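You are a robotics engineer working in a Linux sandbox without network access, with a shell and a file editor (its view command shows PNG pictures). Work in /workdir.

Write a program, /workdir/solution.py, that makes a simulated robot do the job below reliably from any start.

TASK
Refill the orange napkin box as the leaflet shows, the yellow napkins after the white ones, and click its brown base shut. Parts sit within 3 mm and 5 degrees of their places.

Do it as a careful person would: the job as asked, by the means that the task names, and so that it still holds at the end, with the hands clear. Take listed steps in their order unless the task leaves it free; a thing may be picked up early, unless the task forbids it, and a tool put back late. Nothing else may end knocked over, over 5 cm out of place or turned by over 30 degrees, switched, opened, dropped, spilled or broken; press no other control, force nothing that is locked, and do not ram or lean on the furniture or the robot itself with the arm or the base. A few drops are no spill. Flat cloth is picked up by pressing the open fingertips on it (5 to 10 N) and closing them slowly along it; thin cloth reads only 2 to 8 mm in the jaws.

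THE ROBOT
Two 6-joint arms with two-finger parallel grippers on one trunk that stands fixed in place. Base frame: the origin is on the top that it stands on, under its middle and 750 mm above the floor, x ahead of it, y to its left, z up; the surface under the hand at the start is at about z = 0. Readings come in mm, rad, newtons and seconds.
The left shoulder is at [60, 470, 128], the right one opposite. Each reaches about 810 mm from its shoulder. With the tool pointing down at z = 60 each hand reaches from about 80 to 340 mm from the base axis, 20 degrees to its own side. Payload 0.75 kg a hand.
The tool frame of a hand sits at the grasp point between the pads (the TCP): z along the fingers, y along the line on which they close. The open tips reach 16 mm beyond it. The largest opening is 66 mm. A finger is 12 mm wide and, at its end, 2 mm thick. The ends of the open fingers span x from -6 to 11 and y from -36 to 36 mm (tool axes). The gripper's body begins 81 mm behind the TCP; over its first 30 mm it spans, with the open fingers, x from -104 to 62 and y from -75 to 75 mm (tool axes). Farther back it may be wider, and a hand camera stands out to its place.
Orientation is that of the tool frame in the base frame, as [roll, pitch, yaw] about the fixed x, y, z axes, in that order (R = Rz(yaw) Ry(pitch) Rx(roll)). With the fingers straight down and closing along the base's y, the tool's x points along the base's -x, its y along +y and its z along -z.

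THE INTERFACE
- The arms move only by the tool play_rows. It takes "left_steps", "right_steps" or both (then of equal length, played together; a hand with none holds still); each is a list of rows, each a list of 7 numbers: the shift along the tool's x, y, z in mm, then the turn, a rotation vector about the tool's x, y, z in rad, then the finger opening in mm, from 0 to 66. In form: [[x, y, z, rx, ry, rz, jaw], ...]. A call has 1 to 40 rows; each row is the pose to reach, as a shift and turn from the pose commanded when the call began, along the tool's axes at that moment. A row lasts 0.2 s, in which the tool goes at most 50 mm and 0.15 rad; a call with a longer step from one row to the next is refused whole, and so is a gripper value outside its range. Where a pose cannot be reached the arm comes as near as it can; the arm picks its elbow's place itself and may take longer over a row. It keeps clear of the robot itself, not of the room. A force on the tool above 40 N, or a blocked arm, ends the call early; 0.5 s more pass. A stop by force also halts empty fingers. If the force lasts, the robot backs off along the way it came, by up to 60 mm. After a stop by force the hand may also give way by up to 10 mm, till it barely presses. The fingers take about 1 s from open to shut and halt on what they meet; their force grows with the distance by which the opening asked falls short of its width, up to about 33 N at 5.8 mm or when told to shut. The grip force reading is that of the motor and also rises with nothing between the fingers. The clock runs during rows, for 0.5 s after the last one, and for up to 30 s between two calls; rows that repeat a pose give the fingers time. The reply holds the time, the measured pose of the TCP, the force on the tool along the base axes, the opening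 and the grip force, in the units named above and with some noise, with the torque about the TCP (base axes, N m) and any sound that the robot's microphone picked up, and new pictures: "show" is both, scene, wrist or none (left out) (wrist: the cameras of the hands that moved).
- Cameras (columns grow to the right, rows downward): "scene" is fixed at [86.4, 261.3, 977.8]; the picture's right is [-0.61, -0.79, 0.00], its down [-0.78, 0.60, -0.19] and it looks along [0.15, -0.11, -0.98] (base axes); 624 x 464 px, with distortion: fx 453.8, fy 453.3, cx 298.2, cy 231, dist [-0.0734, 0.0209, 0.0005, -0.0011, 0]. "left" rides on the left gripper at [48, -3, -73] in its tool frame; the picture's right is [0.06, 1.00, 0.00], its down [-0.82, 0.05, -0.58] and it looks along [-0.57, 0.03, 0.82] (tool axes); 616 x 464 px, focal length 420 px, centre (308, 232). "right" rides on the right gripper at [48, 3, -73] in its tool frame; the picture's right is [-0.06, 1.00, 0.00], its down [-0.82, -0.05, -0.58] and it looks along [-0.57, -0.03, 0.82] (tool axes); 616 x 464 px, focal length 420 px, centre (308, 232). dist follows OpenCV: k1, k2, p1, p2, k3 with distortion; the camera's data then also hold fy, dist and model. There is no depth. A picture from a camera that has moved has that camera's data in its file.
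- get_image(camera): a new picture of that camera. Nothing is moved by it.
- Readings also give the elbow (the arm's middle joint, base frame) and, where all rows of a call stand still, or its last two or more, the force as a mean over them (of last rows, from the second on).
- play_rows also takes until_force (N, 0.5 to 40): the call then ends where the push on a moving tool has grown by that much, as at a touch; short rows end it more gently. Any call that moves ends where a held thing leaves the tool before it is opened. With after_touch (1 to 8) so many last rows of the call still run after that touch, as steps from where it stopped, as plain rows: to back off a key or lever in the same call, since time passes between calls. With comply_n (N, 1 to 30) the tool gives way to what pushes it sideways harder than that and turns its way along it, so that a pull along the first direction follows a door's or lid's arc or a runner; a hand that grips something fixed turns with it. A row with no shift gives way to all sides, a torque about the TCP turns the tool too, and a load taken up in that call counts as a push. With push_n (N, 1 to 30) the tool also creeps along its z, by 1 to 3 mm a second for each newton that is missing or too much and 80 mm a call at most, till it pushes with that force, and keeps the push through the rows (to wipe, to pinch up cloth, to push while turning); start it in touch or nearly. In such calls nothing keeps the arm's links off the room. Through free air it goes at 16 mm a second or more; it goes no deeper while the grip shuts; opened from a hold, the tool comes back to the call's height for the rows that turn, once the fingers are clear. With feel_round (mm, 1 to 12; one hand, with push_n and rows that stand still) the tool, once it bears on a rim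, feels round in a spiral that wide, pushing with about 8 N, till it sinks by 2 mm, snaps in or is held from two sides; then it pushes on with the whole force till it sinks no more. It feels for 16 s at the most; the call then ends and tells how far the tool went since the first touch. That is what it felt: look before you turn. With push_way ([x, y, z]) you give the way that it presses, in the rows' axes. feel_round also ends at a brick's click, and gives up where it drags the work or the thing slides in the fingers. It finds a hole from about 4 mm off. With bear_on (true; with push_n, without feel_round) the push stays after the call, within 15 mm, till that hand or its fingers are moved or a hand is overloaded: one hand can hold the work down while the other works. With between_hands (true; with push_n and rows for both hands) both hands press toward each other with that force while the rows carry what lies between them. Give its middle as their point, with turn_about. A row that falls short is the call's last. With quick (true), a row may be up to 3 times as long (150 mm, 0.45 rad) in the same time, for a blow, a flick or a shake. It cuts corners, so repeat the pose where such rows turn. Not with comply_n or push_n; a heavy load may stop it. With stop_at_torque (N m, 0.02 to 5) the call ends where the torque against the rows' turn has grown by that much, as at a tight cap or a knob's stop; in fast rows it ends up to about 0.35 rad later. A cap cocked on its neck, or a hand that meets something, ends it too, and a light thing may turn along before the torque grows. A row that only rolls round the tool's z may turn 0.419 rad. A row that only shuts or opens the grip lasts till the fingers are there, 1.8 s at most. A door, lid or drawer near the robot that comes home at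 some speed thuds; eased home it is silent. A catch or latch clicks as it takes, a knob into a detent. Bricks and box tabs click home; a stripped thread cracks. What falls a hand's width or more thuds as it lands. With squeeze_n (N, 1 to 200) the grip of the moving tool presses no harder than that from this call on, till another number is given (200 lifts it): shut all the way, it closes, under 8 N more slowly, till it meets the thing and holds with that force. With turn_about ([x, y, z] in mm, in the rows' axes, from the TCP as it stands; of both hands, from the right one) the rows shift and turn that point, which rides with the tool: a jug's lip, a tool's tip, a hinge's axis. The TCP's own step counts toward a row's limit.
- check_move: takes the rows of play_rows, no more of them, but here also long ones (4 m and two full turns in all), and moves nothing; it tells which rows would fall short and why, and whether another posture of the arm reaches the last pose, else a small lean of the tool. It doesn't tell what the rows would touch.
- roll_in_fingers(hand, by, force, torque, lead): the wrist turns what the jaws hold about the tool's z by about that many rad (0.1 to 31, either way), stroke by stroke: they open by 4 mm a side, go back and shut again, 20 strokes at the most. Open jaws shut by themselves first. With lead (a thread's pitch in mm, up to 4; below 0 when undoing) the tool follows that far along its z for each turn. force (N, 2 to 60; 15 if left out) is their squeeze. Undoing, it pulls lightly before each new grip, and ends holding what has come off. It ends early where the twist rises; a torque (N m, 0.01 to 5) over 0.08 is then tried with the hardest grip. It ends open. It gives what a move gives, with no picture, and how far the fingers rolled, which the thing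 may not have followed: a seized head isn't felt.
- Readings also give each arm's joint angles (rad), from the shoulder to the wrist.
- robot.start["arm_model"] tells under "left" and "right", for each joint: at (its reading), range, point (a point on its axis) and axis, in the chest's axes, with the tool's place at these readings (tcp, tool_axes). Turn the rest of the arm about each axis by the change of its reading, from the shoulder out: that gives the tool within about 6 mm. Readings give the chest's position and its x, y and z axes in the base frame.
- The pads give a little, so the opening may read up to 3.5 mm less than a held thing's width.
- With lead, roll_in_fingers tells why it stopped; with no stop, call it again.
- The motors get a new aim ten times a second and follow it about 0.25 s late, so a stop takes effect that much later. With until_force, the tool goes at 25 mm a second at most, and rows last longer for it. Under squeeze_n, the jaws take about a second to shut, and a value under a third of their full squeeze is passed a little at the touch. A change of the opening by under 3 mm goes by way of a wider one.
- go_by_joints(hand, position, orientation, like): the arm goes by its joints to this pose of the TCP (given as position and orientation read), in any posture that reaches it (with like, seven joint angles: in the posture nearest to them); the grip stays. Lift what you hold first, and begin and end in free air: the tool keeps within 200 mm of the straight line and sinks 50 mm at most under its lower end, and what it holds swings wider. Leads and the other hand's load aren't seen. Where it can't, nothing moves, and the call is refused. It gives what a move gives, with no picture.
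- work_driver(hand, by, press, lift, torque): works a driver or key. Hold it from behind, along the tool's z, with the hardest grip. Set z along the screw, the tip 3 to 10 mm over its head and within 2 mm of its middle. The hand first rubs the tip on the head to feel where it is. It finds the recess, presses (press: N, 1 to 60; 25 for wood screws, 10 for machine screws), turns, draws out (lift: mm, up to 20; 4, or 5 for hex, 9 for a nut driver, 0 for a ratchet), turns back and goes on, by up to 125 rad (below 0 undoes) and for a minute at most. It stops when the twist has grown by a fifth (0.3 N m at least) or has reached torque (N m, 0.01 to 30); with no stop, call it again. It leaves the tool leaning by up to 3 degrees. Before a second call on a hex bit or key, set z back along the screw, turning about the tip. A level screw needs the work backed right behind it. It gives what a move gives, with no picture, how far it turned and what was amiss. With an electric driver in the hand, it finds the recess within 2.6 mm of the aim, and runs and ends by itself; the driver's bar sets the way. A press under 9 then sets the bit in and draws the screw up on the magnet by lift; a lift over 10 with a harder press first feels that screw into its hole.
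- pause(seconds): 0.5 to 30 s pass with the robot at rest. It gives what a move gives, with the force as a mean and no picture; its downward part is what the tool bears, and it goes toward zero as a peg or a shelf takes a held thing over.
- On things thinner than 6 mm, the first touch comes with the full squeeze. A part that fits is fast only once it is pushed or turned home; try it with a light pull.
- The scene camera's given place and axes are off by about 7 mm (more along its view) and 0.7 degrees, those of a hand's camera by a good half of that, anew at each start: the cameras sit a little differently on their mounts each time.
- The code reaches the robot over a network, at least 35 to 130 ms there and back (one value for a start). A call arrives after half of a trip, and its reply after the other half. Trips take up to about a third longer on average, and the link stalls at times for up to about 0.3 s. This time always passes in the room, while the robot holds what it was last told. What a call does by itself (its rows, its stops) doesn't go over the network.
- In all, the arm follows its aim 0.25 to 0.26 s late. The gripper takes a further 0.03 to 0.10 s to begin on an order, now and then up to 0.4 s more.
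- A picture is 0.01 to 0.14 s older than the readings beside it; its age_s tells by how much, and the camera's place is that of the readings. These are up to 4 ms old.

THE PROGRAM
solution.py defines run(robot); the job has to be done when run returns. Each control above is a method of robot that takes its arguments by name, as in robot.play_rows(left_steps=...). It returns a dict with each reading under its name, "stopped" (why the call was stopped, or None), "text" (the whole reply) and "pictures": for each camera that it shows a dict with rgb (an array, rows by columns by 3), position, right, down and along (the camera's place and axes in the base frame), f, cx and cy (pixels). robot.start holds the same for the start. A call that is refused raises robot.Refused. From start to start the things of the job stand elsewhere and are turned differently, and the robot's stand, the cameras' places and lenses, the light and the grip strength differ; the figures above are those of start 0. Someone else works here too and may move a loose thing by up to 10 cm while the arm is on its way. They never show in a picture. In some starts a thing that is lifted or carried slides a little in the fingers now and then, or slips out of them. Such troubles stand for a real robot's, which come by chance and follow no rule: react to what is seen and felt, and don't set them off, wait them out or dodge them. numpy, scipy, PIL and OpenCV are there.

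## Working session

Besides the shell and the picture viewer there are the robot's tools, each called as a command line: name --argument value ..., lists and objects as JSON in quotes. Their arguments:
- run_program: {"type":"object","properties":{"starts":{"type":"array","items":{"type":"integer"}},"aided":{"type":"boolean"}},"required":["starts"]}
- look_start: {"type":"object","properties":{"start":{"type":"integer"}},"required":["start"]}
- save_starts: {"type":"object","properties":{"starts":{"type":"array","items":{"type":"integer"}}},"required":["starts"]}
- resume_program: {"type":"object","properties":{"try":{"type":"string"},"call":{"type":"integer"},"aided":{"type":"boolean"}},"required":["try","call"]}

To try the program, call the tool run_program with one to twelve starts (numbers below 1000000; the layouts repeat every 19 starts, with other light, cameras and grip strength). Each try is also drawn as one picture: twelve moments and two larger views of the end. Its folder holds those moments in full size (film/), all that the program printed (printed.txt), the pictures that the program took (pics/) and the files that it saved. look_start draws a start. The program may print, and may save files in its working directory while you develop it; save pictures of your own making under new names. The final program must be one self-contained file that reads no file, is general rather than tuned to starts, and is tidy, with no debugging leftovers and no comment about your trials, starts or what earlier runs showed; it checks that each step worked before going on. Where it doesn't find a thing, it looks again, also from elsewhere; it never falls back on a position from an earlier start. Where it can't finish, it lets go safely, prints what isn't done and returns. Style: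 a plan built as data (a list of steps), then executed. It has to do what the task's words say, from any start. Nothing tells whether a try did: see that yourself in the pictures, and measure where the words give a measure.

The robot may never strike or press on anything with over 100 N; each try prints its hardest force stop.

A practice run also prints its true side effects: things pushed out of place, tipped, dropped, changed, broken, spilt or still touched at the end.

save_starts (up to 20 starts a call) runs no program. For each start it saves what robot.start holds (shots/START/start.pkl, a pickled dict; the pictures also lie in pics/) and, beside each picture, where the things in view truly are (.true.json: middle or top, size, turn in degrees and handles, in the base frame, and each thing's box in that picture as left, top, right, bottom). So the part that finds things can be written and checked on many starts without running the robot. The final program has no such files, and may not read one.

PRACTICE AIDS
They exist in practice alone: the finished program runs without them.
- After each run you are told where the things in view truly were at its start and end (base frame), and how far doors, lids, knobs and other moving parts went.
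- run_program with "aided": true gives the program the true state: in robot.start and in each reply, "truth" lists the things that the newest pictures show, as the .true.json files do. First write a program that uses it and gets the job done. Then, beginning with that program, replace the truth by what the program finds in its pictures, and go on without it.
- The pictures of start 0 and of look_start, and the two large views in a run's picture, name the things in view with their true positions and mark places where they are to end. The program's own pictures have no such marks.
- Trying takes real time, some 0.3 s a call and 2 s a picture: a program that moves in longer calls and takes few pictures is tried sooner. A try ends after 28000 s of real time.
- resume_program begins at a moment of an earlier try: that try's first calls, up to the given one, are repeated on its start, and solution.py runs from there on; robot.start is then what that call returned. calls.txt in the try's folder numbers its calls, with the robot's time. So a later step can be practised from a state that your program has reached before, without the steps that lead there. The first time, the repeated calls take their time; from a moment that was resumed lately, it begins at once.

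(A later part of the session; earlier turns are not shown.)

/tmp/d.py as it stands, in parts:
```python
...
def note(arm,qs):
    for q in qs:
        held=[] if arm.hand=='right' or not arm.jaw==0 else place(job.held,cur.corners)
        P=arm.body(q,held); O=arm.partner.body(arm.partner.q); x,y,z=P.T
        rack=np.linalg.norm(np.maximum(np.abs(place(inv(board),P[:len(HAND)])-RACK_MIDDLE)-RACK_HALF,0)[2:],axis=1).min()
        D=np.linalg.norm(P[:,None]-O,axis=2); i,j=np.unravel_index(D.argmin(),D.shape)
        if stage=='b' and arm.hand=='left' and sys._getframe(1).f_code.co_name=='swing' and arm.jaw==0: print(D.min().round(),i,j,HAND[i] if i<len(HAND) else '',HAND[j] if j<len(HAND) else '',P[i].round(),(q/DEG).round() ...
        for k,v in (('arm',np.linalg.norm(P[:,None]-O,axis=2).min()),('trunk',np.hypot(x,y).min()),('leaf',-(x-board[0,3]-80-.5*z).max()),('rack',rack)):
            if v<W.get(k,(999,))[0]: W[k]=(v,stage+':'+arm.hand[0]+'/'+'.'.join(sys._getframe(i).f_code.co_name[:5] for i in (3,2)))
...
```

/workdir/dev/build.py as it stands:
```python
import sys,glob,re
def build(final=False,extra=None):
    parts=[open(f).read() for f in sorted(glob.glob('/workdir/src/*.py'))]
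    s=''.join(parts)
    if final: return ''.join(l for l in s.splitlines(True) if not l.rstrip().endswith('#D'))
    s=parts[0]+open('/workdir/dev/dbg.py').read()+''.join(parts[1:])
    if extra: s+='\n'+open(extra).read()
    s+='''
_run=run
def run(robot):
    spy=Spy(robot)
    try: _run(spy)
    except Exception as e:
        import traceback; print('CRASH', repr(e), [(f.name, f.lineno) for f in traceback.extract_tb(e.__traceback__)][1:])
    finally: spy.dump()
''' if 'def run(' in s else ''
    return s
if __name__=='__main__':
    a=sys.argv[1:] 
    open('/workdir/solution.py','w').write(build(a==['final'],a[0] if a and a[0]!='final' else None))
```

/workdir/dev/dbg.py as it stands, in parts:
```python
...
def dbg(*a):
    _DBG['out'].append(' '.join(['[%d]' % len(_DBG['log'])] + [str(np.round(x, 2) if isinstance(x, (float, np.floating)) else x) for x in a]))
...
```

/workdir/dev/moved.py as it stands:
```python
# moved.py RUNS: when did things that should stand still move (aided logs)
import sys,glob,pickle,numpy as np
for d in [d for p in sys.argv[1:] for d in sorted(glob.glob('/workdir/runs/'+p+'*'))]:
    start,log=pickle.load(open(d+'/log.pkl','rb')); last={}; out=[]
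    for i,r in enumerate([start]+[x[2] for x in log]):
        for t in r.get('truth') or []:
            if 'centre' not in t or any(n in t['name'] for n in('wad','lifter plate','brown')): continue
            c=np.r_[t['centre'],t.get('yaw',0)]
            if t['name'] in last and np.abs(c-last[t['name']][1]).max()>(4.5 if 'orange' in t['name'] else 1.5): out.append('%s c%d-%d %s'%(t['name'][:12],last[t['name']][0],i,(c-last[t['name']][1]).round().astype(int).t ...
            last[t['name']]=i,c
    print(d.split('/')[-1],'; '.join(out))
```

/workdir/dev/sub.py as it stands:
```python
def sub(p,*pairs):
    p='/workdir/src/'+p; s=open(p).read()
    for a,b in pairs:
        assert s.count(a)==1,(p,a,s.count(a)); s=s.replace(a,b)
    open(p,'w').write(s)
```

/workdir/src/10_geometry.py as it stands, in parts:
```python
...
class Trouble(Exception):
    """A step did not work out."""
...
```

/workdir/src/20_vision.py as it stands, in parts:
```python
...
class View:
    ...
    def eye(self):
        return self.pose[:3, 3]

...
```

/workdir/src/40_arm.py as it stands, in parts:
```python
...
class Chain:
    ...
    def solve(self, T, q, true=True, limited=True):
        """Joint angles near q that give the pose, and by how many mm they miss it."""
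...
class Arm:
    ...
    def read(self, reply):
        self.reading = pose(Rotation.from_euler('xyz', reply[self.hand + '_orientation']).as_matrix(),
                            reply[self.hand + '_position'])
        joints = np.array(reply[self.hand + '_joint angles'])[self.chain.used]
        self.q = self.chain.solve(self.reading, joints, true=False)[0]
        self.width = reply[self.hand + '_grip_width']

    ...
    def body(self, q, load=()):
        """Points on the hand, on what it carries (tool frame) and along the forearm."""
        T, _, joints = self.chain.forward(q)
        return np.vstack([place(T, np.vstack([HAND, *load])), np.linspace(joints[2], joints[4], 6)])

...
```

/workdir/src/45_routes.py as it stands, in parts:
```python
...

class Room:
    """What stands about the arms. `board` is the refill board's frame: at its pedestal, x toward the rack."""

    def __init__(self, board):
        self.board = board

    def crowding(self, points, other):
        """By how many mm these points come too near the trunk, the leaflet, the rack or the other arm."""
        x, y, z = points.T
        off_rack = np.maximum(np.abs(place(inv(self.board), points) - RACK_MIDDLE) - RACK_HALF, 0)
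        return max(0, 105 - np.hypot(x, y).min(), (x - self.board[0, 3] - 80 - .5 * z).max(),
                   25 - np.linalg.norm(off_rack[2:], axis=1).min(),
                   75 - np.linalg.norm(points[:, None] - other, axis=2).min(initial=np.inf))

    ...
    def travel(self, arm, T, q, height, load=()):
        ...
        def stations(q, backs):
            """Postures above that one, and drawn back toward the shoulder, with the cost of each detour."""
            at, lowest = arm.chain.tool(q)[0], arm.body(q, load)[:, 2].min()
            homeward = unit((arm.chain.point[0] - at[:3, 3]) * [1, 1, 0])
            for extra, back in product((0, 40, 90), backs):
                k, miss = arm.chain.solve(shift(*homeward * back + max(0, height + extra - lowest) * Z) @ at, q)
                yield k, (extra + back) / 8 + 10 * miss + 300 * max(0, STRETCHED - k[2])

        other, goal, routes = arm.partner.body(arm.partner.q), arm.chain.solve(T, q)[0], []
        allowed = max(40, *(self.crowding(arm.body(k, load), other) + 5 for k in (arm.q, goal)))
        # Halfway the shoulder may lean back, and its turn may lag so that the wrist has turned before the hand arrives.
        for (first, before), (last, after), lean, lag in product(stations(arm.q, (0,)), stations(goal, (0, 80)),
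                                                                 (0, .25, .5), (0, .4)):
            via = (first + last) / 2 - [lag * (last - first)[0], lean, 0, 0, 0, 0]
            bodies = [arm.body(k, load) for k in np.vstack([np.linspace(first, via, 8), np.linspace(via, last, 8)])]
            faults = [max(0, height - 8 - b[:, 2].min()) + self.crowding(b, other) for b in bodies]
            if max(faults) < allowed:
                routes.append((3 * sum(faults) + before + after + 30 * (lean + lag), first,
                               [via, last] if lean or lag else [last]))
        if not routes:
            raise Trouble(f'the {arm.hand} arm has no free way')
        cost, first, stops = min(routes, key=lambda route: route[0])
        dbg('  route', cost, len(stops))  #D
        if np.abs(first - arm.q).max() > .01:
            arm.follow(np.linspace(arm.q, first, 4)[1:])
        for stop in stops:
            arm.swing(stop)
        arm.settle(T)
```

```bash
cd /workdir && sed -e "s/^        for k,v in (('arm'/        D=np.linalg.norm(P[:,None]-O,axis=2); i,j=np.unravel_index(D.argmin(),D.shape)\n        if stage=='b' and arm.hand=='left' and sys._getframe(1).f_code.co_name=='swing' and arm.jaw==0: print(D.min().round(),i,j,HAND[i] if i<len(HAND) else '',HAND[j] if j<len(HAND) else '',P[i].round(),(q\/DEG).round(),arm.chain.tool(q)[0][:3,3].round(),np.hypot(x,y).min().round())\n&/" dev/dry.py > /tmp/d.py && python3 /tmp/d.py - 5 | tail -26 | awk 'NR%2'
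```

```text
206.0 50 20  [-104.  -25.  -81.] [271.  99. 180.] [ 19. -22. 138.  80.  62. -20.] [270. 212. 227.] 232.0
216.0 52 20  [-104.  -25.  -81.] [299. 100. 162.] [ 25. -25. 136.  64.  58. -32.] [247. 214. 211.] 231.0
229.0 52 20  [-104.  -25.  -81.] [280. 107. 151.] [ 30. -28. 134.  48.  55. -45.] [239. 223. 203.] 272.0
239.0 52 20  [-104.  -25.  -81.] [274. 117. 149.] [ 36. -32. 132.  32.  52. -58.] [243. 234. 207.] 293.0
243.0 52 20  [-104.  -25.  -81.] [280. 130. 159.] [ 41. -35. 130.  16.  48. -70.] [255. 243. 227.] 268.0
239.0 52 20  [-104.  -25.  -81.] [294. 142. 184.] [ 47. -38. 128.  -0.  45. -83.] [268. 248. 261.] 267.0
235.0 52 20  [-104.  -25.  -81.] [304. 147. 202.] [ 50. -40. 127.  -8.  43. -89.] [273. 249. 284.] 262.0
245.0 52 20  [-104.  -25.  -81.] [333. 143. 176.] [  55.  -32.  125.  -25.   40. -102.] [297. 223. 278.] 261.0
215.0 1 20 [ 4. 35. 16.] [-104.  -25.  -81.] [309. 145. 277.] [  61.  -25.  123.  -41.   37. -114.] [310. 184. 276.] 248.0
134.0 48 2  [-35. -75. -81.] [408.  39. 266.] [  66.  -18.  120.  -57.   33. -127.] [308. 134. 272.] 222.0
66.0 42 20  [-104.  -25.  -81.] [316.  -8. 275.] [  72.  -11.  118.  -73.   30. -139.] [290.  77. 262.] 178.0
69.0 42 22  [-104.   25.  -81.] [250. -70. 235.] [  77.   -3.  116.  -89.   27. -152.] [254.  19. 244.] 139.0
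 5 (261,-56) arm 50 b:l/trave.swing trunk 114 b:l/move.follo leaf -11 y:l/move.follo rack 0 b:l/settl.follo elbow 25 s | 280/37/0 330/36/0 280/49/0  g1 g0 g1 
```

```bash
cd /workdir && python3 - <<'E'
exec(open('/workdir/dev/sub.py').read())
s=open('src/45_routes.py').read()
i=s.index("        other, goal, routes =")
j=s.index("        dbg('  route'")
s=s[:i]+'''        other, goal, routes = arm.partner.body(arm.partner.q), arm.chain.solve(T, q)[0], []
        for (first, before), (last, after) in product(stations(arm.q, [0]), stations(goal, [0, 80])):
            for lean in (0, .25, .5):
                via = (first + last) / 2 - lean * np.eye(6)[1]
                bodies = [arm.body(k, load) for k in np.vstack([np.linspace(first, via, 8), np.linspace(via, last, 8)])]
                faults = sum(max(0, height - 8 - b[:, 2].min()) + self.crowding(b, other) for b in bodies)
                routes.append((3 * faults + before + after + 30 * lean, first, [via, last] if lean else [last], bodies))
        cost, first, stops, bodies = min(routes, key=lambda route: route[0])
        if spacing(np.vstack(bodies), other) < min(35, spacing(arm.body(arm.q, load), other) - 10):
            raise Trouble(f'the {arm.hand} arm cannot get past the other one')
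'''+s[j:]
open('src/45_routes.py','w').write(s)
sub('45_routes.py',
('''off_rack[2:], axis=1).min(),
                   75 - np.linalg.norm(points[:, None] - other, axis=2).min(initial=np.inf))''','''off_rack[2:], axis=1).min(), 75 - spacing(points, other))'''),
('''class Room:''','''def spacing(points, other):
    return np.linalg.norm(points[:, None] - other, axis=2).min(initial=np.inf)


class Room:'''))
E
time (python3 dev/dry.py 2 > /tmp/a.txt & python3 dev/dry.py 1 >/tmp/b.txt; wait; cat /tmp/a.txt /tmp/b.txt | sed 's/rack.*elbow/elbow/; s/\.follo//g' | awk '{ if ($4<70 || $7<70 || $10<-35 || /FAIL/) print }')
```

```text
 3 (260,-195) arm 58 l:l/settl trunk 74 l:l/move leaf 3 b:l/move elbow 25 s | 280/37/0 280/49/0 280/49/0  g5 g9 g2 
 4 (241,-175) arm 72 w:l/trave.swing trunk 111 w:l/trave.swing leaf 0 w:l/trave.swing elbow 10 w | 280/37/0   FAIL w the left arm cannot reach [ 230. -161.  198.]
 5 (303,-144) arm 69 l:l/settl trunk 167 b:l/trave leaf -12 w:l/move elbow 25 s | 280/37/0 280/37/0 280/49/0  g1 g6 g0 
 7 (261,-198) arm 58 l:l/settl trunk 83 w:l/trave leaf 0 l:l/move elbow 25 s | 280/37/0 280/49/-20 280/49/0  g2 g11 g2 
 8 (166,-174) arm 89 l:l/trave.swing trunk 69 l:l/trave leaf 28 l:l/settl elbow 25 s | 280/37/0 330/36/0 280/49/0  g3 g2 g2 
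11 (252,-143) arm 80 w:l/trave.swing trunk 63 y:l/trave leaf -23 b:l/move elbow 25 s | 280/37/0 330/36/0 280/49/0  g1 g0 g2 
12 (231,-191) arm 62 l:l/settl trunk 51 y:l/trave leaf -6 b:l/move elbow 25 s | 280/37/0 280/49/20 280/49/20  g1 g10 g2 
13 (235,-198) arm 67 l:l/settl trunk 94 y:l/trave leaf -13 b:l/settl elbow 25 s | 280/37/0 280/37/0 280/49/0  g0 g6 g4 
14 (407,-102) arm 74 y:l/settl trunk 136 b:l/trave leaf -74 w:l/move elbow 25 s | 280/37/-40 330/36/-40 280/49/-20  g1 g7 g2 
17 (206,-224) arm 60 l:l/settl trunk 111 l:l/trave.swing leaf -6 b:l/settl elbow 23 w | 280/37/0 280/49/20 280/49/20  g2 g10 g1 
18 (225,-144) arm 44 b:l/trave.swing trunk 95 b:l/trave.swing leaf -11 l:l/move elbow 25 s | 280/37/0 330/36/0 280/49/0  g1 g0 g5 
 0 (306,-169) arm 69 l:l/settl trunk 193 l:l/trave leaf 5 w:l/trave.swing elbow 25 s | 280/37/0 280/37/20 280/49/0  g3 g7 g2 
 1 (338,-47) arm 72 w:l/settl trunk 83 b:l/trave.swing leaf -69 w:l/move elbow 25 s | 280/37/-20 330/36/-20 280/49/-20  g2 g1 g4 
 3 (134,-114) arm 90 l:l/settl trunk 66 l:l/trave leaf 2 b:l/settl elbow 25 s | 280/37/0 330/36/0 280/49/0  g5 g2 g1 
 6 (213,-123) arm 56 b:l/trave.swing trunk 91 b:l/trave.swing leaf -18 l:l/move elbow 25 s | 280/37/0 330/36/0 280/49/0  g1 g0 g4 
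 9 (168,-86) arm 57 b:l/trave.swing trunk 62 b:l/trave.swing leaf -13 w:l/move elbow 25 s | 280/37/40 330/36/20 280/49/0  g3 g1 g5 
12 (153,-103) arm 88 w:l/trave.swing trunk 18 b:l/trave.swing leaf 9 w:l/move elbow 25 s | 280/37/20 330/36/20 280/49/0  g3 g1 g5 
14 (357,-132) arm 64 l:l/settl trunk 89 b:l/trave leaf -24 w:l/move elbow 25 s | 330/36/-40 280/37/-40 280/49/0  g0 g6 g1 
17 (274,-162) arm 66 l:l/settl trunk 81 w:l/trave leaf -3 l:r/settl elbow 25 s | 280/37/0 280/37/-20 280/49/0  g3 g8 g2 
real	2m41.638s
user	5m11.775s
sys	0m0.251s
```

```bash
cd /workdir && python3 dev/build.py && python3 -c "import ast;ast.parse(open('solution.py').read())" && cat dev/chk.py dev/sum.sh
```

```text
import sys,glob,pickle,re,numpy as np
for d in [d for p in sys.argv[1:] for d in sorted(glob.glob('/workdir/runs/'+p+'*'),key=lambda d:(d.split('/')[-1][:3],int(d.split('start')[-1])))]:
    start,log=pickle.load(open(d+'/log.pkl','rb')); last={}
    for i,(n,k,r) in enumerate(log):
        T=r.get('truth') or []
        b=[t for t in T if t['name']=='orange napkin box']
        if not b: continue
        b=b[0]
        for t in T:
            if 'centre' in t and any(n in t['name'] for n in ('wad','lifter','brown')):
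                e=np.subtract(t['centre'],b['centre'])+[0,0,30]
                if np.hypot(*e[:2])<15 and e[2]<62 and min(t['tilt'],180-t['tilt'])<4 or (abs(t['tilt']-90)<4 and 0):
                    key=t['name'][0]+(str(int(e[2]>17)) if 'white' in t['name'] else '')
                    last[key]=(np.hypot(*e[:2]),e[2],(t['yaw']-b['yaw']+45)%90-45,i+1)
    txt=open(d+'/dbg.txt').read()
    print(d.split('/')[-1],' '.join('%s:%.1f/z%d/%d°@%d'%(k,*v) for k,v in last.items()),'| dab',txt.count('  dab'),'rests',txt.count('rest miss'),'meas',txt.count('MEASURE'),'trouble',txt.count('TROUBLE'),'snap' in txt,'thud' in txt)
#!/bin/bash
# sum.sh RUN [pattern]: compact log
grep -E "${2:-STEP|TROUBLE|MEASURE|TEXT|width|choose|rest miss|press|sight}" /workdir/runs/$1*/dbg.txt | sed -e 's/\[ */[/g' -e 's/  */ /g' -e 's/box moved.*//' | cut -c1-${3:-170}
```

run_program --starts '[207,52,54,43,44,38]' --aided true

```text
start 207: the program ran to its end; ended at 424 s after 225 calls; force stops 0; side effects: none; picture: runs/022_start207/film.png
truly, at the start (base frame, mm): orange napkin box middle [224.0, -131.0, 30.0], turned 79.0 degrees; white napkin wad middle [285.0, 410.0, 61.0], turned -93.0 degrees; white napkin wad middle [283.0, 362.0, 61.0], turned -93.0 degrees; yellow napkin wad middle [281.0, 314.0, 61.0], turned -93.0 degrees; lifter plate middle [278.0, 199.0, 15.0], turned -108.0 degrees; brown snap base middle [270.0, 78.0, 36.0], turned -93.0 degrees; refill board middle [277.0, 220.0, 19.0], turned -93.0 degrees; napkin box leaflet middle [503.0, 24.0, 133.0], turned -90.0 degrees; napkin box base middle [443.0, 370.0, 7.0], turned -87.0 degrees; standing paper napkin middle [299.0, -290.0, 90.0], its own corners [[298.0, -258.0, 40.0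], [303.0, -322.0, 40.0], [305.0, -332.0, 138.0], [292.0, -248.0, 138.0]], 8% lying open; full napkin box middle [300.0, -290.0, 35.0], turned -82.0 degrees; boxed napkin stack middle [300.0, -290.0, 22.0]; full napkin box base middle [300.0, -290.0, 7.0], turned -82.0 degrees; napkin box middle [601.0, 353.0, 30.0], turned -94.0 degrees; salt shaker middle [520.0, -250.0, 44.0], turned -90.0 degrees; pepper shaker middle [530.0, -320.0, 44.0], turned -90.0 degrees
truly, at the end (base frame, mm): orange napkin box middle [225.0, -130.0, 30.0], turned 79.0 degrees; lifter plate middle [226.0, -131.0, 51.0], turned -101.0 degrees; brown snap base middle [225.0, -130.0, 58.0], turned -101.0 degrees; standing paper napkin middle [299.0, -290.0, 90.0], its own corners [[298.0, -258.0, 40.0], [303.0, -322.0, 40.0], [305.0, -332.0, 138.0], [292.0, -248.0, 138.0]], 8% lying open; full napkin box middle [300.0, -290.0, 35.0], turned -82.0 degrees; boxed napkin stack middle [300.0, -290.0, 22.0]; open paper napkin middle [290.0, -530.0, 1.0], its own corners [[193.0, -418.0, 0.0], [178.0, -627.0, 0.0], [387.0, -642.0, 0.0], [402.0, -433.0, 0.0]], 100% lying open; full napkin box base middle [300.0, -290.0, 7.0], turned -82.0 degrees; napkin box base middle [443.0, 370.0, 7.0], turned -87.0 degrees; refill board middle [277.0, 220.0, 19.0], turned -93.0 degrees; napkin wrapper middle [238.0, 688.0, 19.0]; napkin stack middle [235.0, 696.0, 17.0]; sponge middle [510.0, -460.0, 16.0]; pepper shaker middle [530.0, -320.0, 44.0], turned -90.0 degrees; spray bottle middle [540.0, -610.0, 135.0], turned 110.0 degrees; salt shaker middle [520.0, -250.0, 44.0], turned -90.0 degrees
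The box is refilled and its base is shut.

start 52: the program ran to its end; ended at 316 s after 186 calls; force stops 0; side effects: none; picture: runs/022_start52/film.png
truly, at the start (base frame, mm): orange napkin box middle [339.0, -72.0, 30.0], turned 67.0 degrees; white napkin wad middle [317.0, 456.0, 61.0], turned -90.0 degrees; white napkin wad middle [318.0, 408.0, 61.0], turned -90.0 degrees; yellow napkin wad middle [318.0, 360.0, 61.0], turned -90.0 degrees; lifter plate middle [341.0, 245.0, 15.0], turned 143.0 degrees; brown snap base middle [321.0, 124.0, 36.0], turned -89.0 degrees; standing paper napkin middle [349.0, -240.0, 90.0], its own corners [[348.0, -208.0, 40.0], [353.0, -272.0, 40.0], [355.0, -282.0, 138.0], [342.0, -198.0, 138.0]], 8% lying open; napkin box leaflet middle [537.0, 100.0, 133.0], turned -89.0 degrees; full napkin box middle [350.0, -240.0, 35.0], turned -82.0 degrees; boxed napkin stack middle [350.0, -240.0, 22.0]; full napkin box base middle [350.0, -240.0, 7.0], turned -82.0 degrees; salt shaker middle [570.0, -200.0, 44.0], turned -90.0 degrees; refill board middle [320.0, 266.0, 19.0], turned -89.0 degrees; pepper shaker middle [580.0, -270.0, 44.0], turned -90.0 degrees
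truly, at the end (base frame, mm): orange napkin box middle [373.0, -48.0, 30.0], turned 82.0 degrees; white napkin wad middle [370.0, -46.0, 23.0], turned -8.0 degrees; yellow napkin wad middle [353.0, 361.0, 61.0], turned -179.0 degrees; lifter plate middle [341.0, 245.0, 15.0], turned 143.0 degrees; brown snap base middle [321.0, 124.0, 36.0], turned -89.0 degrees; standing paper napkin middle [349.0, -240.0, 90.0], its own corners [[348.0, -208.0, 40.0], [353.0, -272.0, 40.0], [355.0, -282.0, 138.0], [342.0, -198.0, 138.0]], 8% lying open; full napkin box middle [350.0, -240.0, 35.0], turned -82.0 degrees; refill board middle [319.0, 266.0, 19.0], turned -89.0 degrees; boxed napkin stack middle [350.0, -240.0, 22.0]; salt shaker middle [570.0, -200.0, 44.0], turned -90.0 degrees; pepper shaker middle [580.0, -270.0, 44.0], turned -90.0 degrees; full napkin box base middle [350.0, -240.0, 7.0], turned -82.0 degrees; napkin box base middle [488.0, 540.0, 7.0], turned -110.0 degrees; open paper napkin middle [340.0, -480.0, 1.0], its own corners [[243.0, -368.0, 0.0], [228.0, -577.0, 0.0], [437.0, -592.0, 0.0], [452.0, -383.0, 0.0]], 100% lying open; napkin box leaflet middle [537.0, 100.0, 133.0], turned -89.0 degrees; napkin box middle [627.0, 463.0, 30.0], turned -117.0 degrees
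lay the second white wad in the box: the white wad is not in the box
lay the yellow wad in the box: lost sight of the yellow wad or the box
lay the yellow wad in the box: lost sight of the yellow wad or the box
lay the yellow wad in the box: lost sight of the yellow wad or the box
lay the yellow wad in the box: the left arm cannot reach [355. -14. 133.]
Not done: lay the yellow wad in the box; lay the lifter plate on the wads; set the brown base on the box; click the base shut; move the hands clear

start 54: the program ran to its end; ended at 350 s after 197 calls; force stops 0; side effects: none; picture: runs/022_start54/film.png
truly, at the start (base frame, mm): orange napkin box middle [334.0, -40.0, 30.0], turned -82.0 degrees; white napkin wad middle [325.0, 484.0, 61.0], turned -92.0 degrees; white napkin wad middle [322.0, 436.0, 61.0], turned -92.0 degrees; yellow napkin wad middle [319.0, 389.0, 61.0], turned -92.0 degrees; lifter plate middle [275.0, 283.0, 15.0], turned -80.0 degrees; brown snap base middle [303.0, 153.0, 36.0], turned -94.0 degrees; open paper napkin middle [340.0, -480.0, 1.0], its own corners [[243.0, -368.0, 0.0], [228.0, -577.0, 0.0], [437.0, -592.0, 0.0], [452.0, -383.0, 0.0]], 100% lying open; spray bottle middle [590.0, -560.0, 135.0], turned 110.0 degrees; spray bottle trigger middle [603.0, -594.0, 225.0], turned to -0.0 degrees (shut 0.0, open 20.0); sponge middle [560.0, -410.0, 16.0]; standing paper napkin middle [349.0, -240.0, 90.0], its own corners [[348.0, -208.0, 40.0], [353.0, -272.0, 40.0], [355.0, -282.0, 138.0], [342.0, -198.0, 138.0]], 8% lying open; full napkin box middle [350.0, -240.0, 35.0], turned -82.0 degrees; boxed napkin stack middle [350.0, -240.0, 22.0]; full napkin box base middle [350.0, -240.0, 7.0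], turned -82.0 degrees; pepper shaker middle [580.0, -270.0, 44.0], turned -90.0 degrees; refill board middle [312.0, 295.0, 19.0], turned -94.0 degrees
truly, at the end (base frame, mm): orange napkin box middle [338.0, -40.0, 30.0], turned -81.0 degrees; lifter plate middle [339.0, -41.0, 51.0], turned -81.0 degrees; brown snap base middle [338.0, -40.0, 58.0], turned -81.0 degrees; standing paper napkin middle [349.0, -240.0, 90.0], its own corners [[348.0, -208.0, 40.0], [353.0, -272.0, 40.0], [355.0, -282.0, 138.0], [342.0, -198.0, 138.0]], 8% lying open; open paper napkin middle [340.0, -480.0, 1.0], its own corners [[243.0, -368.0, 0.0], [228.0, -577.0, 0.0], [437.0, -592.0, 0.0], [452.0, -383.0, 0.0]], 100% lying open; refill board middle [312.0, 295.0, 19.0], turned -94.0 degrees; full napkin box middle [350.0, -240.0, 35.0], turned -82.0 degrees; boxed napkin stack middle [350.0, -240.0, 22.0]; full napkin box base middle [350.0, -240.0, 7.0], turned -82.0 degrees; napkin box base middle [474.0, 459.0, 7.0], turned -87.0 degrees; spray bottle trigger middle [603.0, -594.0, 225.0], turned to -0.0 degrees (shut 0.0, open 20.0); napkin wrapper middle [288.0, 738.0, 19.0]; sponge middle [560.0, -410.0, 16.0]; napkin stack middle [285.0, 746.0, 17.0]; spray bottle middle [590.0, -560.0, 135.0], turned 110.0 degrees; pepper shaker middle [580.0, -270.0, 44.0], turned -90.0 degrees
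truly, parts that move: spray bottle trigger turns from 0 (shut) to 20 (open) degrees: -0 at the start, -0 to -0 on the way, -0 at the end
The box is refilled and its base is shut.

start 43: the program ran to its end; ended at 425 s after 221 calls; force stops 0; side effects: none; picture: runs/022_start43/film.png
truly, at the start (base frame, mm): orange napkin box middle [261.0, -56.0, 30.0], turned -142.0 degrees; white napkin wad middle [252.0, 491.0, 61.0], turned -88.0 degrees; white napkin wad middle [253.0, 443.0, 61.0], turned -89.0 degrees; yellow napkin wad middle [256.0, 395.0, 61.0], turned -88.0 degrees; lifter plate middle [288.0, 303.0, 15.0], turned -53.0 degrees; brown snap base middle [268.0, 159.0, 36.0], turned -87.0 degrees; spray bottle middle [540.0, -560.0, 135.0], turned 110.0 degrees; sponge middle [510.0, -410.0, 16.0]; open paper napkin middle [290.0, -480.0, 1.0], its own corners [[193.0, -368.0, 0.0], [178.0, -577.0, 0.0], [387.0, -592.0, 0.0], [402.0, -383.0, 0.0]], 100% lying open; standing paper napkin middle [299.0, -240.0, 90.0], its own corners [[298.0, -208.0, 40.0], [303.0, -272.0, 40.0], [305.0, -282.0, 138.0], [292.0, -198.0, 138.0]], 8% lying open; pepper shaker middle [530.0, -270.0, 44.0], turned -90.0 degrees; full napkin box middle [300.0, -240.0, 35.0], turned -82.0 degrees; boxed napkin stack middle [300.0, -240.0, 22.0]; full napkin box base middle [300.0, -240.0, 7.0], turned -82.0 degrees; refill board middle [261.0, 301.0, 19.0], turned -87.0 degrees; salt shaker middle [520.0, -200.0, 44.0], turned -90.0 degrees
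truly, at the end (base frame, mm): orange napkin box middle [265.0, -58.0, 30.0], turned -141.0 degrees; lifter plate middle [264.0, -57.0, 51.0], turned -141.0 degrees; brown snap base middle [265.0, -58.0, 58.0], turned -51.0 degrees; standing paper napkin middle [299.0, -240.0, 90.0], its own corners [[298.0, -208.0, 40.0], [303.0, -272.0, 40.0], [305.0, -282.0, 138.0], [292.0, -198.0, 138.0]], 8% lying open; open paper napkin middle [290.0, -480.0, 1.0], its own corners [[193.0, -368.0, 0.0], [178.0, -577.0, 0.0], [387.0, -592.0, 0.0], [402.0, -383.0, 0.0]], 100% lying open; refill board middle [261.0, 301.0, 19.0], turned -87.0 degrees; full napkin box middle [300.0, -240.0, 35.0], turned -82.0 degrees; boxed napkin stack middle [300.0, -240.0, 22.0]; full napkin box base middle [300.0, -240.0, 7.0], turned -82.0 degrees; napkin box base middle [452.0, 464.0, 7.0], turned -84.0 degrees; spray bottle trigger middle [553.0, -594.0, 225.0], turned to -0.0 degrees (shut 0.0, open 20.0); sponge middle [510.0, -410.0, 16.0]; spray bottle middle [540.0, -560.0, 135.0], turned 110.0 degrees; napkin wrapper middle [238.0, 738.0, 19.0]; napkin stack middle [235.0, 746.0, 17.0]; pepper shaker middle [530.0, -270.0, 44.0], turned -90.0 degrees
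truly, parts that move: spray bottle trigger turns from 0 (shut) to 20 (open) degrees: -0 at the start, -0 to -0 on the way, -0 at the end
The box is refilled and its base is shut.

start 44: the program ran to its end; ended at 472 s after 248 calls; force stops 0; side effects: none; picture: runs/022_start44/film.png
truly, at the start (base frame, mm): orange napkin box middle [270.0, -95.0, 30.0], turned 35.0 degrees; white napkin wad middle [334.0, 432.0, 61.0], turned -97.0 degrees; white napkin wad middle [329.0, 384.0, 61.0], turned -97.0 degrees; yellow napkin wad middle [324.0, 336.0, 61.0], turned -97.0 degrees; lifter plate middle [344.0, 216.0, 15.0], turned 10.0 degrees; brown snap base middle [301.0, 102.0, 36.0], turned -96.0 degrees; napkin box leaflet middle [530.0, 44.0, 133.0], turned -93.0 degrees; refill board middle [315.0, 243.0, 19.0], turned -96.0 degrees; standing paper napkin middle [349.0, -290.0, 90.0], its own corners [[348.0, -258.0, 40.0], [353.0, -322.0, 40.0], [355.0, -332.0, 138.0], [342.0, -248.0, 138.0]], 8% lying open; full napkin box middle [350.0, -290.0, 35.0], turned -82.0 degrees; full napkin box base middle [350.0, -290.0, 7.0], turned -82.0 degrees; napkin box base middle [501.0, 403.0, 7.0], turned -84.0 degrees; salt shaker middle [570.0, -250.0, 44.0], turned -90.0 degrees; pepper shaker middle [580.0, -320.0, 44.0], turned -90.0 degrees; napkin box middle [660.0, 396.0, 30.0], turned -90.0 degrees
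truly, at the end (base frame, mm): orange napkin box middle [273.0, -93.0, 30.0], turned 36.0 degrees; lifter plate middle [274.0, -93.0, 51.0], turned -54.0 degrees; brown snap base middle [273.0, -93.0, 58.0], turned -54.0 degrees; standing paper napkin middle [349.0, -290.0, 90.0], its own corners [[348.0, -258.0, 40.0], [353.0, -322.0, 40.0], [355.0, -332.0, 138.0], [342.0, -248.0, 138.0]], 8% lying open; full napkin box middle [350.0, -290.0, 35.0], turned -82.0 degrees; open paper napkin middle [340.0, -530.0, 1.0], its own corners [[243.0, -418.0, 0.0], [228.0, -627.0, 0.0], [437.0, -642.0, 0.0], [452.0, -433.0, 0.0]], 100% lying open; boxed napkin stack middle [350.0, -290.0, 22.0]; full napkin box base middle [350.0, -290.0, 7.0], turned -82.0 degrees; refill board middle [315.0, 243.0, 19.0], turned -96.0 degrees; napkin wrapper middle [288.0, 688.0, 19.0]; napkin box base middle [501.0, 403.0, 7.0], turned -84.0 degrees; sponge middle [560.0, -460.0, 16.0]; pepper shaker middle [580.0, -320.0, 44.0], turned -90.0 degrees; spray bottle middle [590.0, -610.0, 135.0], turned 110.0 degrees; salt shaker middle [570.0, -250.0, 44.0], turned -90.0 degrees
The box is refilled and its base is shut.

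start 38: the program ran to its end; ended at 377 s after 202 calls; force stops 0; side effects: none; picture: runs/022_start38/film.png
truly, at the start (base frame, mm): orange napkin box middle [305.0, -72.0, 30.0], turned -120.0 degrees; white napkin wad middle [334.0, 484.0, 61.0], turned -90.0 degrees; white napkin wad middle [333.0, 436.0, 61.0], turned -90.0 degrees; yellow napkin wad middle [332.0, 388.0, 61.0], turned -90.0 degrees; lifter plate middle [297.0, 307.0, 15.0], turned -174.0 degrees; brown snap base middle [326.0, 152.0, 36.0], turned -91.0 degrees; open paper napkin middle [340.0, -480.0, 1.0], its own corners [[243.0, -368.0, 0.0], [228.0, -577.0, 0.0], [437.0, -592.0, 0.0], [452.0, -383.0, 0.0]], 100% lying open; spray bottle middle [590.0, -560.0, 135.0], turned 110.0 degrees; sponge middle [560.0, -410.0, 16.0]; standing paper napkin middle [349.0, -240.0, 90.0], its own corners [[348.0, -208.0, 40.0], [353.0, -272.0, 40.0], [355.0, -282.0, 138.0], [342.0, -198.0, 138.0]], 8% lying open; full napkin box middle [350.0, -240.0, 35.0], turned -82.0 degrees; boxed napkin stack middle [350.0, -240.0, 22.0]; refill board middle [330.0, 294.0, 19.0], turned -91.0 degrees; full napkin box base middle [350.0, -240.0, 7.0], turned -82.0 degrees; pepper shaker middle [580.0, -270.0, 44.0], turned -90.0 degrees; salt shaker middle [570.0, -200.0, 44.0], turned -90.0 degrees
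truly, at the end (base frame, mm): orange napkin box middle [309.0, -68.0, 30.0], turned -119.0 degrees; brown snap base middle [309.0, -68.0, 58.0], turned -119.0 degrees; standing paper napkin middle [349.0, -240.0, 90.0], its own corners [[348.0, -208.0, 40.0], [353.0, -272.0, 40.0], [355.0, -282.0, 138.0], [342.0, -198.0, 138.0]], 8% lying open; open paper napkin middle [340.0, -480.0, 1.0], its own corners [[243.0, -368.0, 0.0], [228.0, -577.0, 0.0], [437.0, -592.0, 0.0], [452.0, -383.0, 0.0]], 100% lying open; refill board middle [330.0, 294.0, 19.0], turned -91.0 degrees; full napkin box middle [350.0, -240.0, 35.0], turned -82.0 degrees; boxed napkin stack middle [350.0, -240.0, 22.0]; full napkin box base middle [350.0, -240.0, 7.0], turned -82.0 degrees; napkin box base middle [504.0, 435.0, 7.0], turned -88.0 degrees; sponge middle [560.0, -410.0, 16.0]; napkin wrapper middle [288.0, 738.0, 19.0]; spray bottle middle [590.0, -560.0, 135.0], turned 110.0 degrees; napkin stack middle [285.0, 746.0, 17.0]; pepper shaker middle [580.0, -270.0, 44.0], turned -90.0 degrees
The box is refilled and its base is shut.
```

```bash
cd /workdir && python3 dev/chk.py 022; python3 dev/moved.py 022 | cut -c1-200; dev/sum.sh 022_start52 'STEP|TROUBLE|MEASURE|width|choose|rest miss|steer miss|watch|go |truth|dab' 200 | head -90
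```

```text
022_start38 w0:2.2/z9/0°@202 w1:1.0/z23/-1°@202 y:0.0/z37/2°@202 l:2.2/z51/0°@202 b:0.0/z58/0°@202 | dab 2 rests 8 meas 8 trouble 0 True False
022_start43 w0:0.0/z9/0°@220 w1:2.2/z23/0°@220 y:2.2/z37/-1°@220 l:1.4/z51/0°@220 b:0.0/z58/0°@220 | dab 4 rests 6 meas 11 trouble 0 True False
022_start44 w0:3.2/z9/0°@247 w1:1.4/z23/0°@247 y:1.0/z37/0°@247 l:1.0/z51/0°@247 b:0.0/z58/0°@247 | dab 6 rests 7 meas 13 trouble 0 True False
022_start52 w0:3.2/z9/-1°@186 w1:3.6/z23/0°@186 | dab 0 rests 3 meas 5 trouble 5 False False
022_start54 w0:1.0/z9/0°@197 w1:1.0/z23/-1°@197 y:1.4/z37/0°@197 l:1.4/z51/0°@197 b:0.0/z58/0°@197 | dab 2 rests 8 meas 8 trouble 0 True False
022_start207 w0:3.6/z9/0°@225 w1:1.0/z23/0°@225 y:0.0/z37/0°@225 l:1.4/z51/0°@225 b:0.0/z58/0°@225 | dab 4 rests 6 meas 11 trouble 0 True False
022_start207 
022_start38 
022_start43 
022_start44 
022_start52 orange napki c110-111 [7, 6, 9, 2]; orange napki c114-115 [1, 1, -8, 4]; orange napki c133-134 [9, 8, 9, 0]; orange napki c137-138 [1, 1, -8, 5]; orange napki c158-159 [9, 8, 8, 1]; orange
022_start54 
[0] STEP find the orange box and the refill board
[2] go right 0.0 [57. 2. 93. -0. 85. -0.]
[5] go left 0.0 [53. -12. 102. 0. 90. -0.]
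[8] STEP lay the first white wad in the box
[8] go left 0.0 [16. -46. 124. -3. 99. 6.]
[11] choose 1.09 [5. -28. 118. -2. 91. 7.] [75. 35. 59. -37. 65. -27.] side -22.81
[11] go right 0.51 [27. 16. 82. 20. 85. -94.]
[20] width 12.8
[26] watch 0.83 106.67 [0.1 0.4 0. ] [0. 0. -0.] | 0.95 88.58 [-3.3 -3.8 1.8] [1.9 -1.3 1.8]
[28] watch 0.83 90.8 [0.1 -0.1 0. ] [-0. 0. 0.] | 0.98 91.83 [0.5 -0.1 0.3] [0.2 -0.1 0. ]
[28] steer miss [0.1 0.1 -2. ] [0.4 0.4 0. ]
[30] watch 0.82 94.79 [1.2 -0.8 0. ] [0. -0. -0.2] | 0.6 30.0 [-0.2 -0.4 -0. ] [0. 0.1 -0.3]
[30] rest miss [-0.4 0.2 3.3] [0. -0.2 -0.3]
[35] MEASURE 0.74 0.98 39.0 [-1.1 0.2 0. ] [-0.1 -0.1 -0.3] 
[35] truth white napkin wad rel [-1. 1. 9.] yaw -1.0 tilt 180 box [341.0, -73.0, 30.0] 67.0
[35] STEP lay the second white wad in the box
[36] go left 0.0 [16. -46. 124. -3. 99. 6.]
[40] choose 1.0 [18. -26. 117. -2. 90. 20.] [74. 35. 59. -36. 65. -28.] side -22.74
[40] go right 0.0 [22. 16. 75. 19. 92. -97.]
[49] width 12.8
[54] watch 0.78 98.21 [-0.4 -0.1 0.1] [0. 0. 0.] | 0.91 85.07 [-6.1 -3.2 4. ] [0.6 -0.3 -0.2]
[56] watch 0.76 86.72 [0.4 0.1 0. ] [0. 0. -0.1] | 0.98 93.21 [0.5 -0.5 0.6] [0.2 -0. 0.2]
[56] steer miss [0.5 -0.2 1.8] [0.1 -0.2 0.2]
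[58] watch 0.74 84.7 [-0. 0. 0.] [0. -0. 0.1] | 0.98 53.78 [0.1 0.1 0. ] [0.1 0.1 -0. ]
[58] rest miss [0.2 -0.9 0.8] [-0.1 0.2 0. ]
[61] watch 0.75 86.43 [-0.1 -0.4 0. ] [0. -0. -0.] | 0.99 55.59 [-0.2 -0.4 -0.4] [0.1 0. -0. ]
[61] rest miss [-0.1 0.1 1.2] [-0. 0.1 0.2]
[66] MEASURE 0.44 0.07 3.2 [1.7 -0.2 -0. ] [-0.1 -0.1 0.7] 
[66] truth white napkin wad rel [-1. 1. 9.] yaw -1.0 tilt 180 box [341.0, -73.0, 30.0] 67.0
[66] truth white napkin wad rel [-5. 2. 44.] yaw 0.0 tilt 155 box [341.0, -73.0, 30.0] 67.0
[66] TROUBLE the white wad is not in the box
[69] go left 0.0 [15. -32. 113. -2. 100. 17.]
[72] go right 0.0 [54. 2. 93. 0. 87. -1.]
[75] STEP lay the second white wad in the box
[75] go right 0.0 [36. 29. 53. 7. 101. -101.]
[79] MEASURE 0.87 1.0 74.0 [-5.4 -1.3 24.1] [-1.4 25.3 0.9] 
[79] truth white napkin wad rel [-1. 1. 9.] yaw -1.0 tilt 180 box [341.0, -73.0, 30.0] 67.0
[79] truth white napkin wad rel [-5. 2. 44.] yaw 0.0 tilt 155 box [341.0, -73.0, 30.0] 67.0
[80] MEASURE 0.87 1.0 74.0 [-5.4 -1.2 24.1] [-1.4 25.2 0.9] 
[80] truth white napkin wad rel [-1. 1. 9.] yaw -1.0 tilt 180 box [341.0, -73.0, 30.0] 67.0
[80] truth white napkin wad rel [-5. 2. 44.] yaw 0.0 tilt 155 box [341.0, -73.0, 30.0] 67.0
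[88] MEASURE 0.98 0.96 71.0 [-2.1 0.1 0.1] [0.1 -0.1 90. ] 
[88] truth white napkin wad rel [-1. 1. 9.] yaw -1.0 tilt 180 box [341.0, -73.0, 30.0] 67.0
[88] truth white napkin wad rel [-2. 1. 23.] yaw 0.0 tilt 180 box [341.0, -73.0, 30.0] 67.0
[88] STEP lay the yellow wad in the box
[89] go left 0.0 [16. -46. 124. -3. 99. 6.]
[92] choose 0.94 [29. -23. 114. -2. 89. 31.] [74. 35. 58. -36. 65. -28.] side -22.79
[92] go right 0.0 [21. 16. 75. 19. 93. -97.]
[101] width 12.8
[106] watch 0.82 104.34 [-0.3 -0. 0. ] [0. 0. -0.1] | 0.92 87.0 [-3.9 -11.9 2.9] [2. -1.2 -4.8]
[108] watch 0.77 83.89 [1.1 0.7 0. ] [0. 0. -0.6] | 0.9 85.0 [0.1 -0.4 0.5] [1.2 -0.8 0.5]
[108] steer miss [-0.4 -2.7 -1.4] [2.1 -0.6 0.3]
[110] watch 0.78 88.36 [-0.1 -0.1 0. ] [0. 0. -0.1] | 0.9 84.91 [-0.4 -0.4 0.2] [0.3 -0.2 -0.1]
[110] steer miss [0.8 1.1 0.9] [0.3 -0.1 0.1]
[112] watch 0.34 37.24 [6.9 11.9 -0. ] [-0. 0. 1.6] | 0.94 76.19 [5.1 14.3 0. ] [7. -6.9 6.8]
[112] TROUBLE lost sight of the yellow wad or the box
[115] go left 0.0 [15. -32. 113. -2. 100. 17.]
[118] go right 0.0 [55. 3. 93. -0. 87. -1.]
[121] STEP lay the yellow wad in the box
[121] choose 0.62 [15. -32. 113. -2. 100. 17.] [74. 38. 55. -38. 69. -23.] side -16.39
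[121] go right 0.0 [22. 6. 90. 19. 84. -85.]
[127] watch 0.7 103.76 [0.1 0.3 0. ] [0. -0. -0.2] | 0.83 77.0 [2.5 -8.2 -2.5] [9.1 1.6 8.6]
[129] watch 0.68 84.09 [1.2 0.6 0. ] [-0. 0. -1.9] | 0.86 79.24 [5. 8.2 -2.5] [1.5 -3.5 -0.3]
[129] steer miss [1.9 5.3 -2.4] [2.7 -3.5 0.7]
[131] watch 0.65 84.24 [-1.3 -1. 0. ] [0. 0. -0.1] | 0.88 81.0 [-0.3 -0.1 -0.2] [0.6 -0.1 0.7]
[131] steer miss [2.5 4. 1. ] [0.8 -0.1 0.6]
[133] watch 0.68 87.96 [-0.2 -0.3 0. ] [0. 0. -0.2] | 0.88 81.35 [-0.2 0.1 -0.1] [0.2 0.5 0.3]
[133] steer miss [-0.6 1. 2.8] [-0.2 0.4 0.8]
[135] watch 0.36 41.0 [7.4 18.7 0. ] [-0. 0. 0.] | 0.87 75.0 [8.4 21.6 1.4] [7.4 -9.4 7. ]
[135] TROUBLE lost sight of the yellow wad or the box
[138] go left 0.0 [15. -32. 113. -2. 100. 17.]
[141] go right 0.0 [54. 4. 91. -0. 87. -1.]
[144] STEP lay the yellow wad in the box
[144] choose 0.63 [15. -32. 113. -2. 100. 17.] [73. 38. 53. -39. 72. -21.] side -12.91
[144] go right 0.0 [22. 11. 83. 19. 87. -87.]
[150] watch 0.81 117.66 [0.3 0. 0. ] [0. 0. 0.] | 0.84 75.91 [2.8 -0.6 3.5] [11.9 0.6 12.4]
[152] watch 0.8 100.69 [1.1 -0.2 0. ] [0. 0. -2.3] | 0.84 77.0 [6.8 11.4 -4.8] [1.4 -3.1 -1.3]
[152] steer miss [3.6 9.8 -2.4] [2.3 -3.7 0.2]
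[154] watch 0.81 105.0 [0.2 -0.4 0. ] [0. 0. -0.3] | 0.86 78.98 [0.2 0.2 0.1] [-0.1 0.8 0.6]
[154] steer miss [-0.6 1.5 3. ] [-0.5 0.5 0.8]
[156] watch 0.83 106.28 [-0.7 -0.6 0. ] [0. 0. -0.2] | 0.86 80.0 [0.3 -0. -0.1] [0.1 0.3 0. ]
[156] steer miss [1.1 1.1 2.9] [-0.4 0.4 0.3]
[158] watch 0.85 107.44 [-0.2 -0.3 0. ] [0. 0. -0.2] | 0.85 78.9 [-0. 0.2 0.2] [0.2 0.1 0.2]
[158] steer miss [0.5 1.4 2.3] [0.1 -0. 0.5]
[160] watch 0.32 37.36 [4.6 17.6 -0. ] [0. 0. 0.5] | 0.0 0.24 [0.8 0.8 0.8] [-0.1 0.1 0.8]
[160] TROUBLE lost sight of the yellow wad or the box
[163] go left 0.0 [15. -32. 113. -2. 100. 17.]
[166] go right 0.0 [54. 7. 88. -0. 88. -1.]
[169] STEP lay the yellow wad in the box
[169] choose 0.65 [15. -31. 113. -2. 100. 17.] [72. 40. 50. -39. 75. -19.] side -8.52
```

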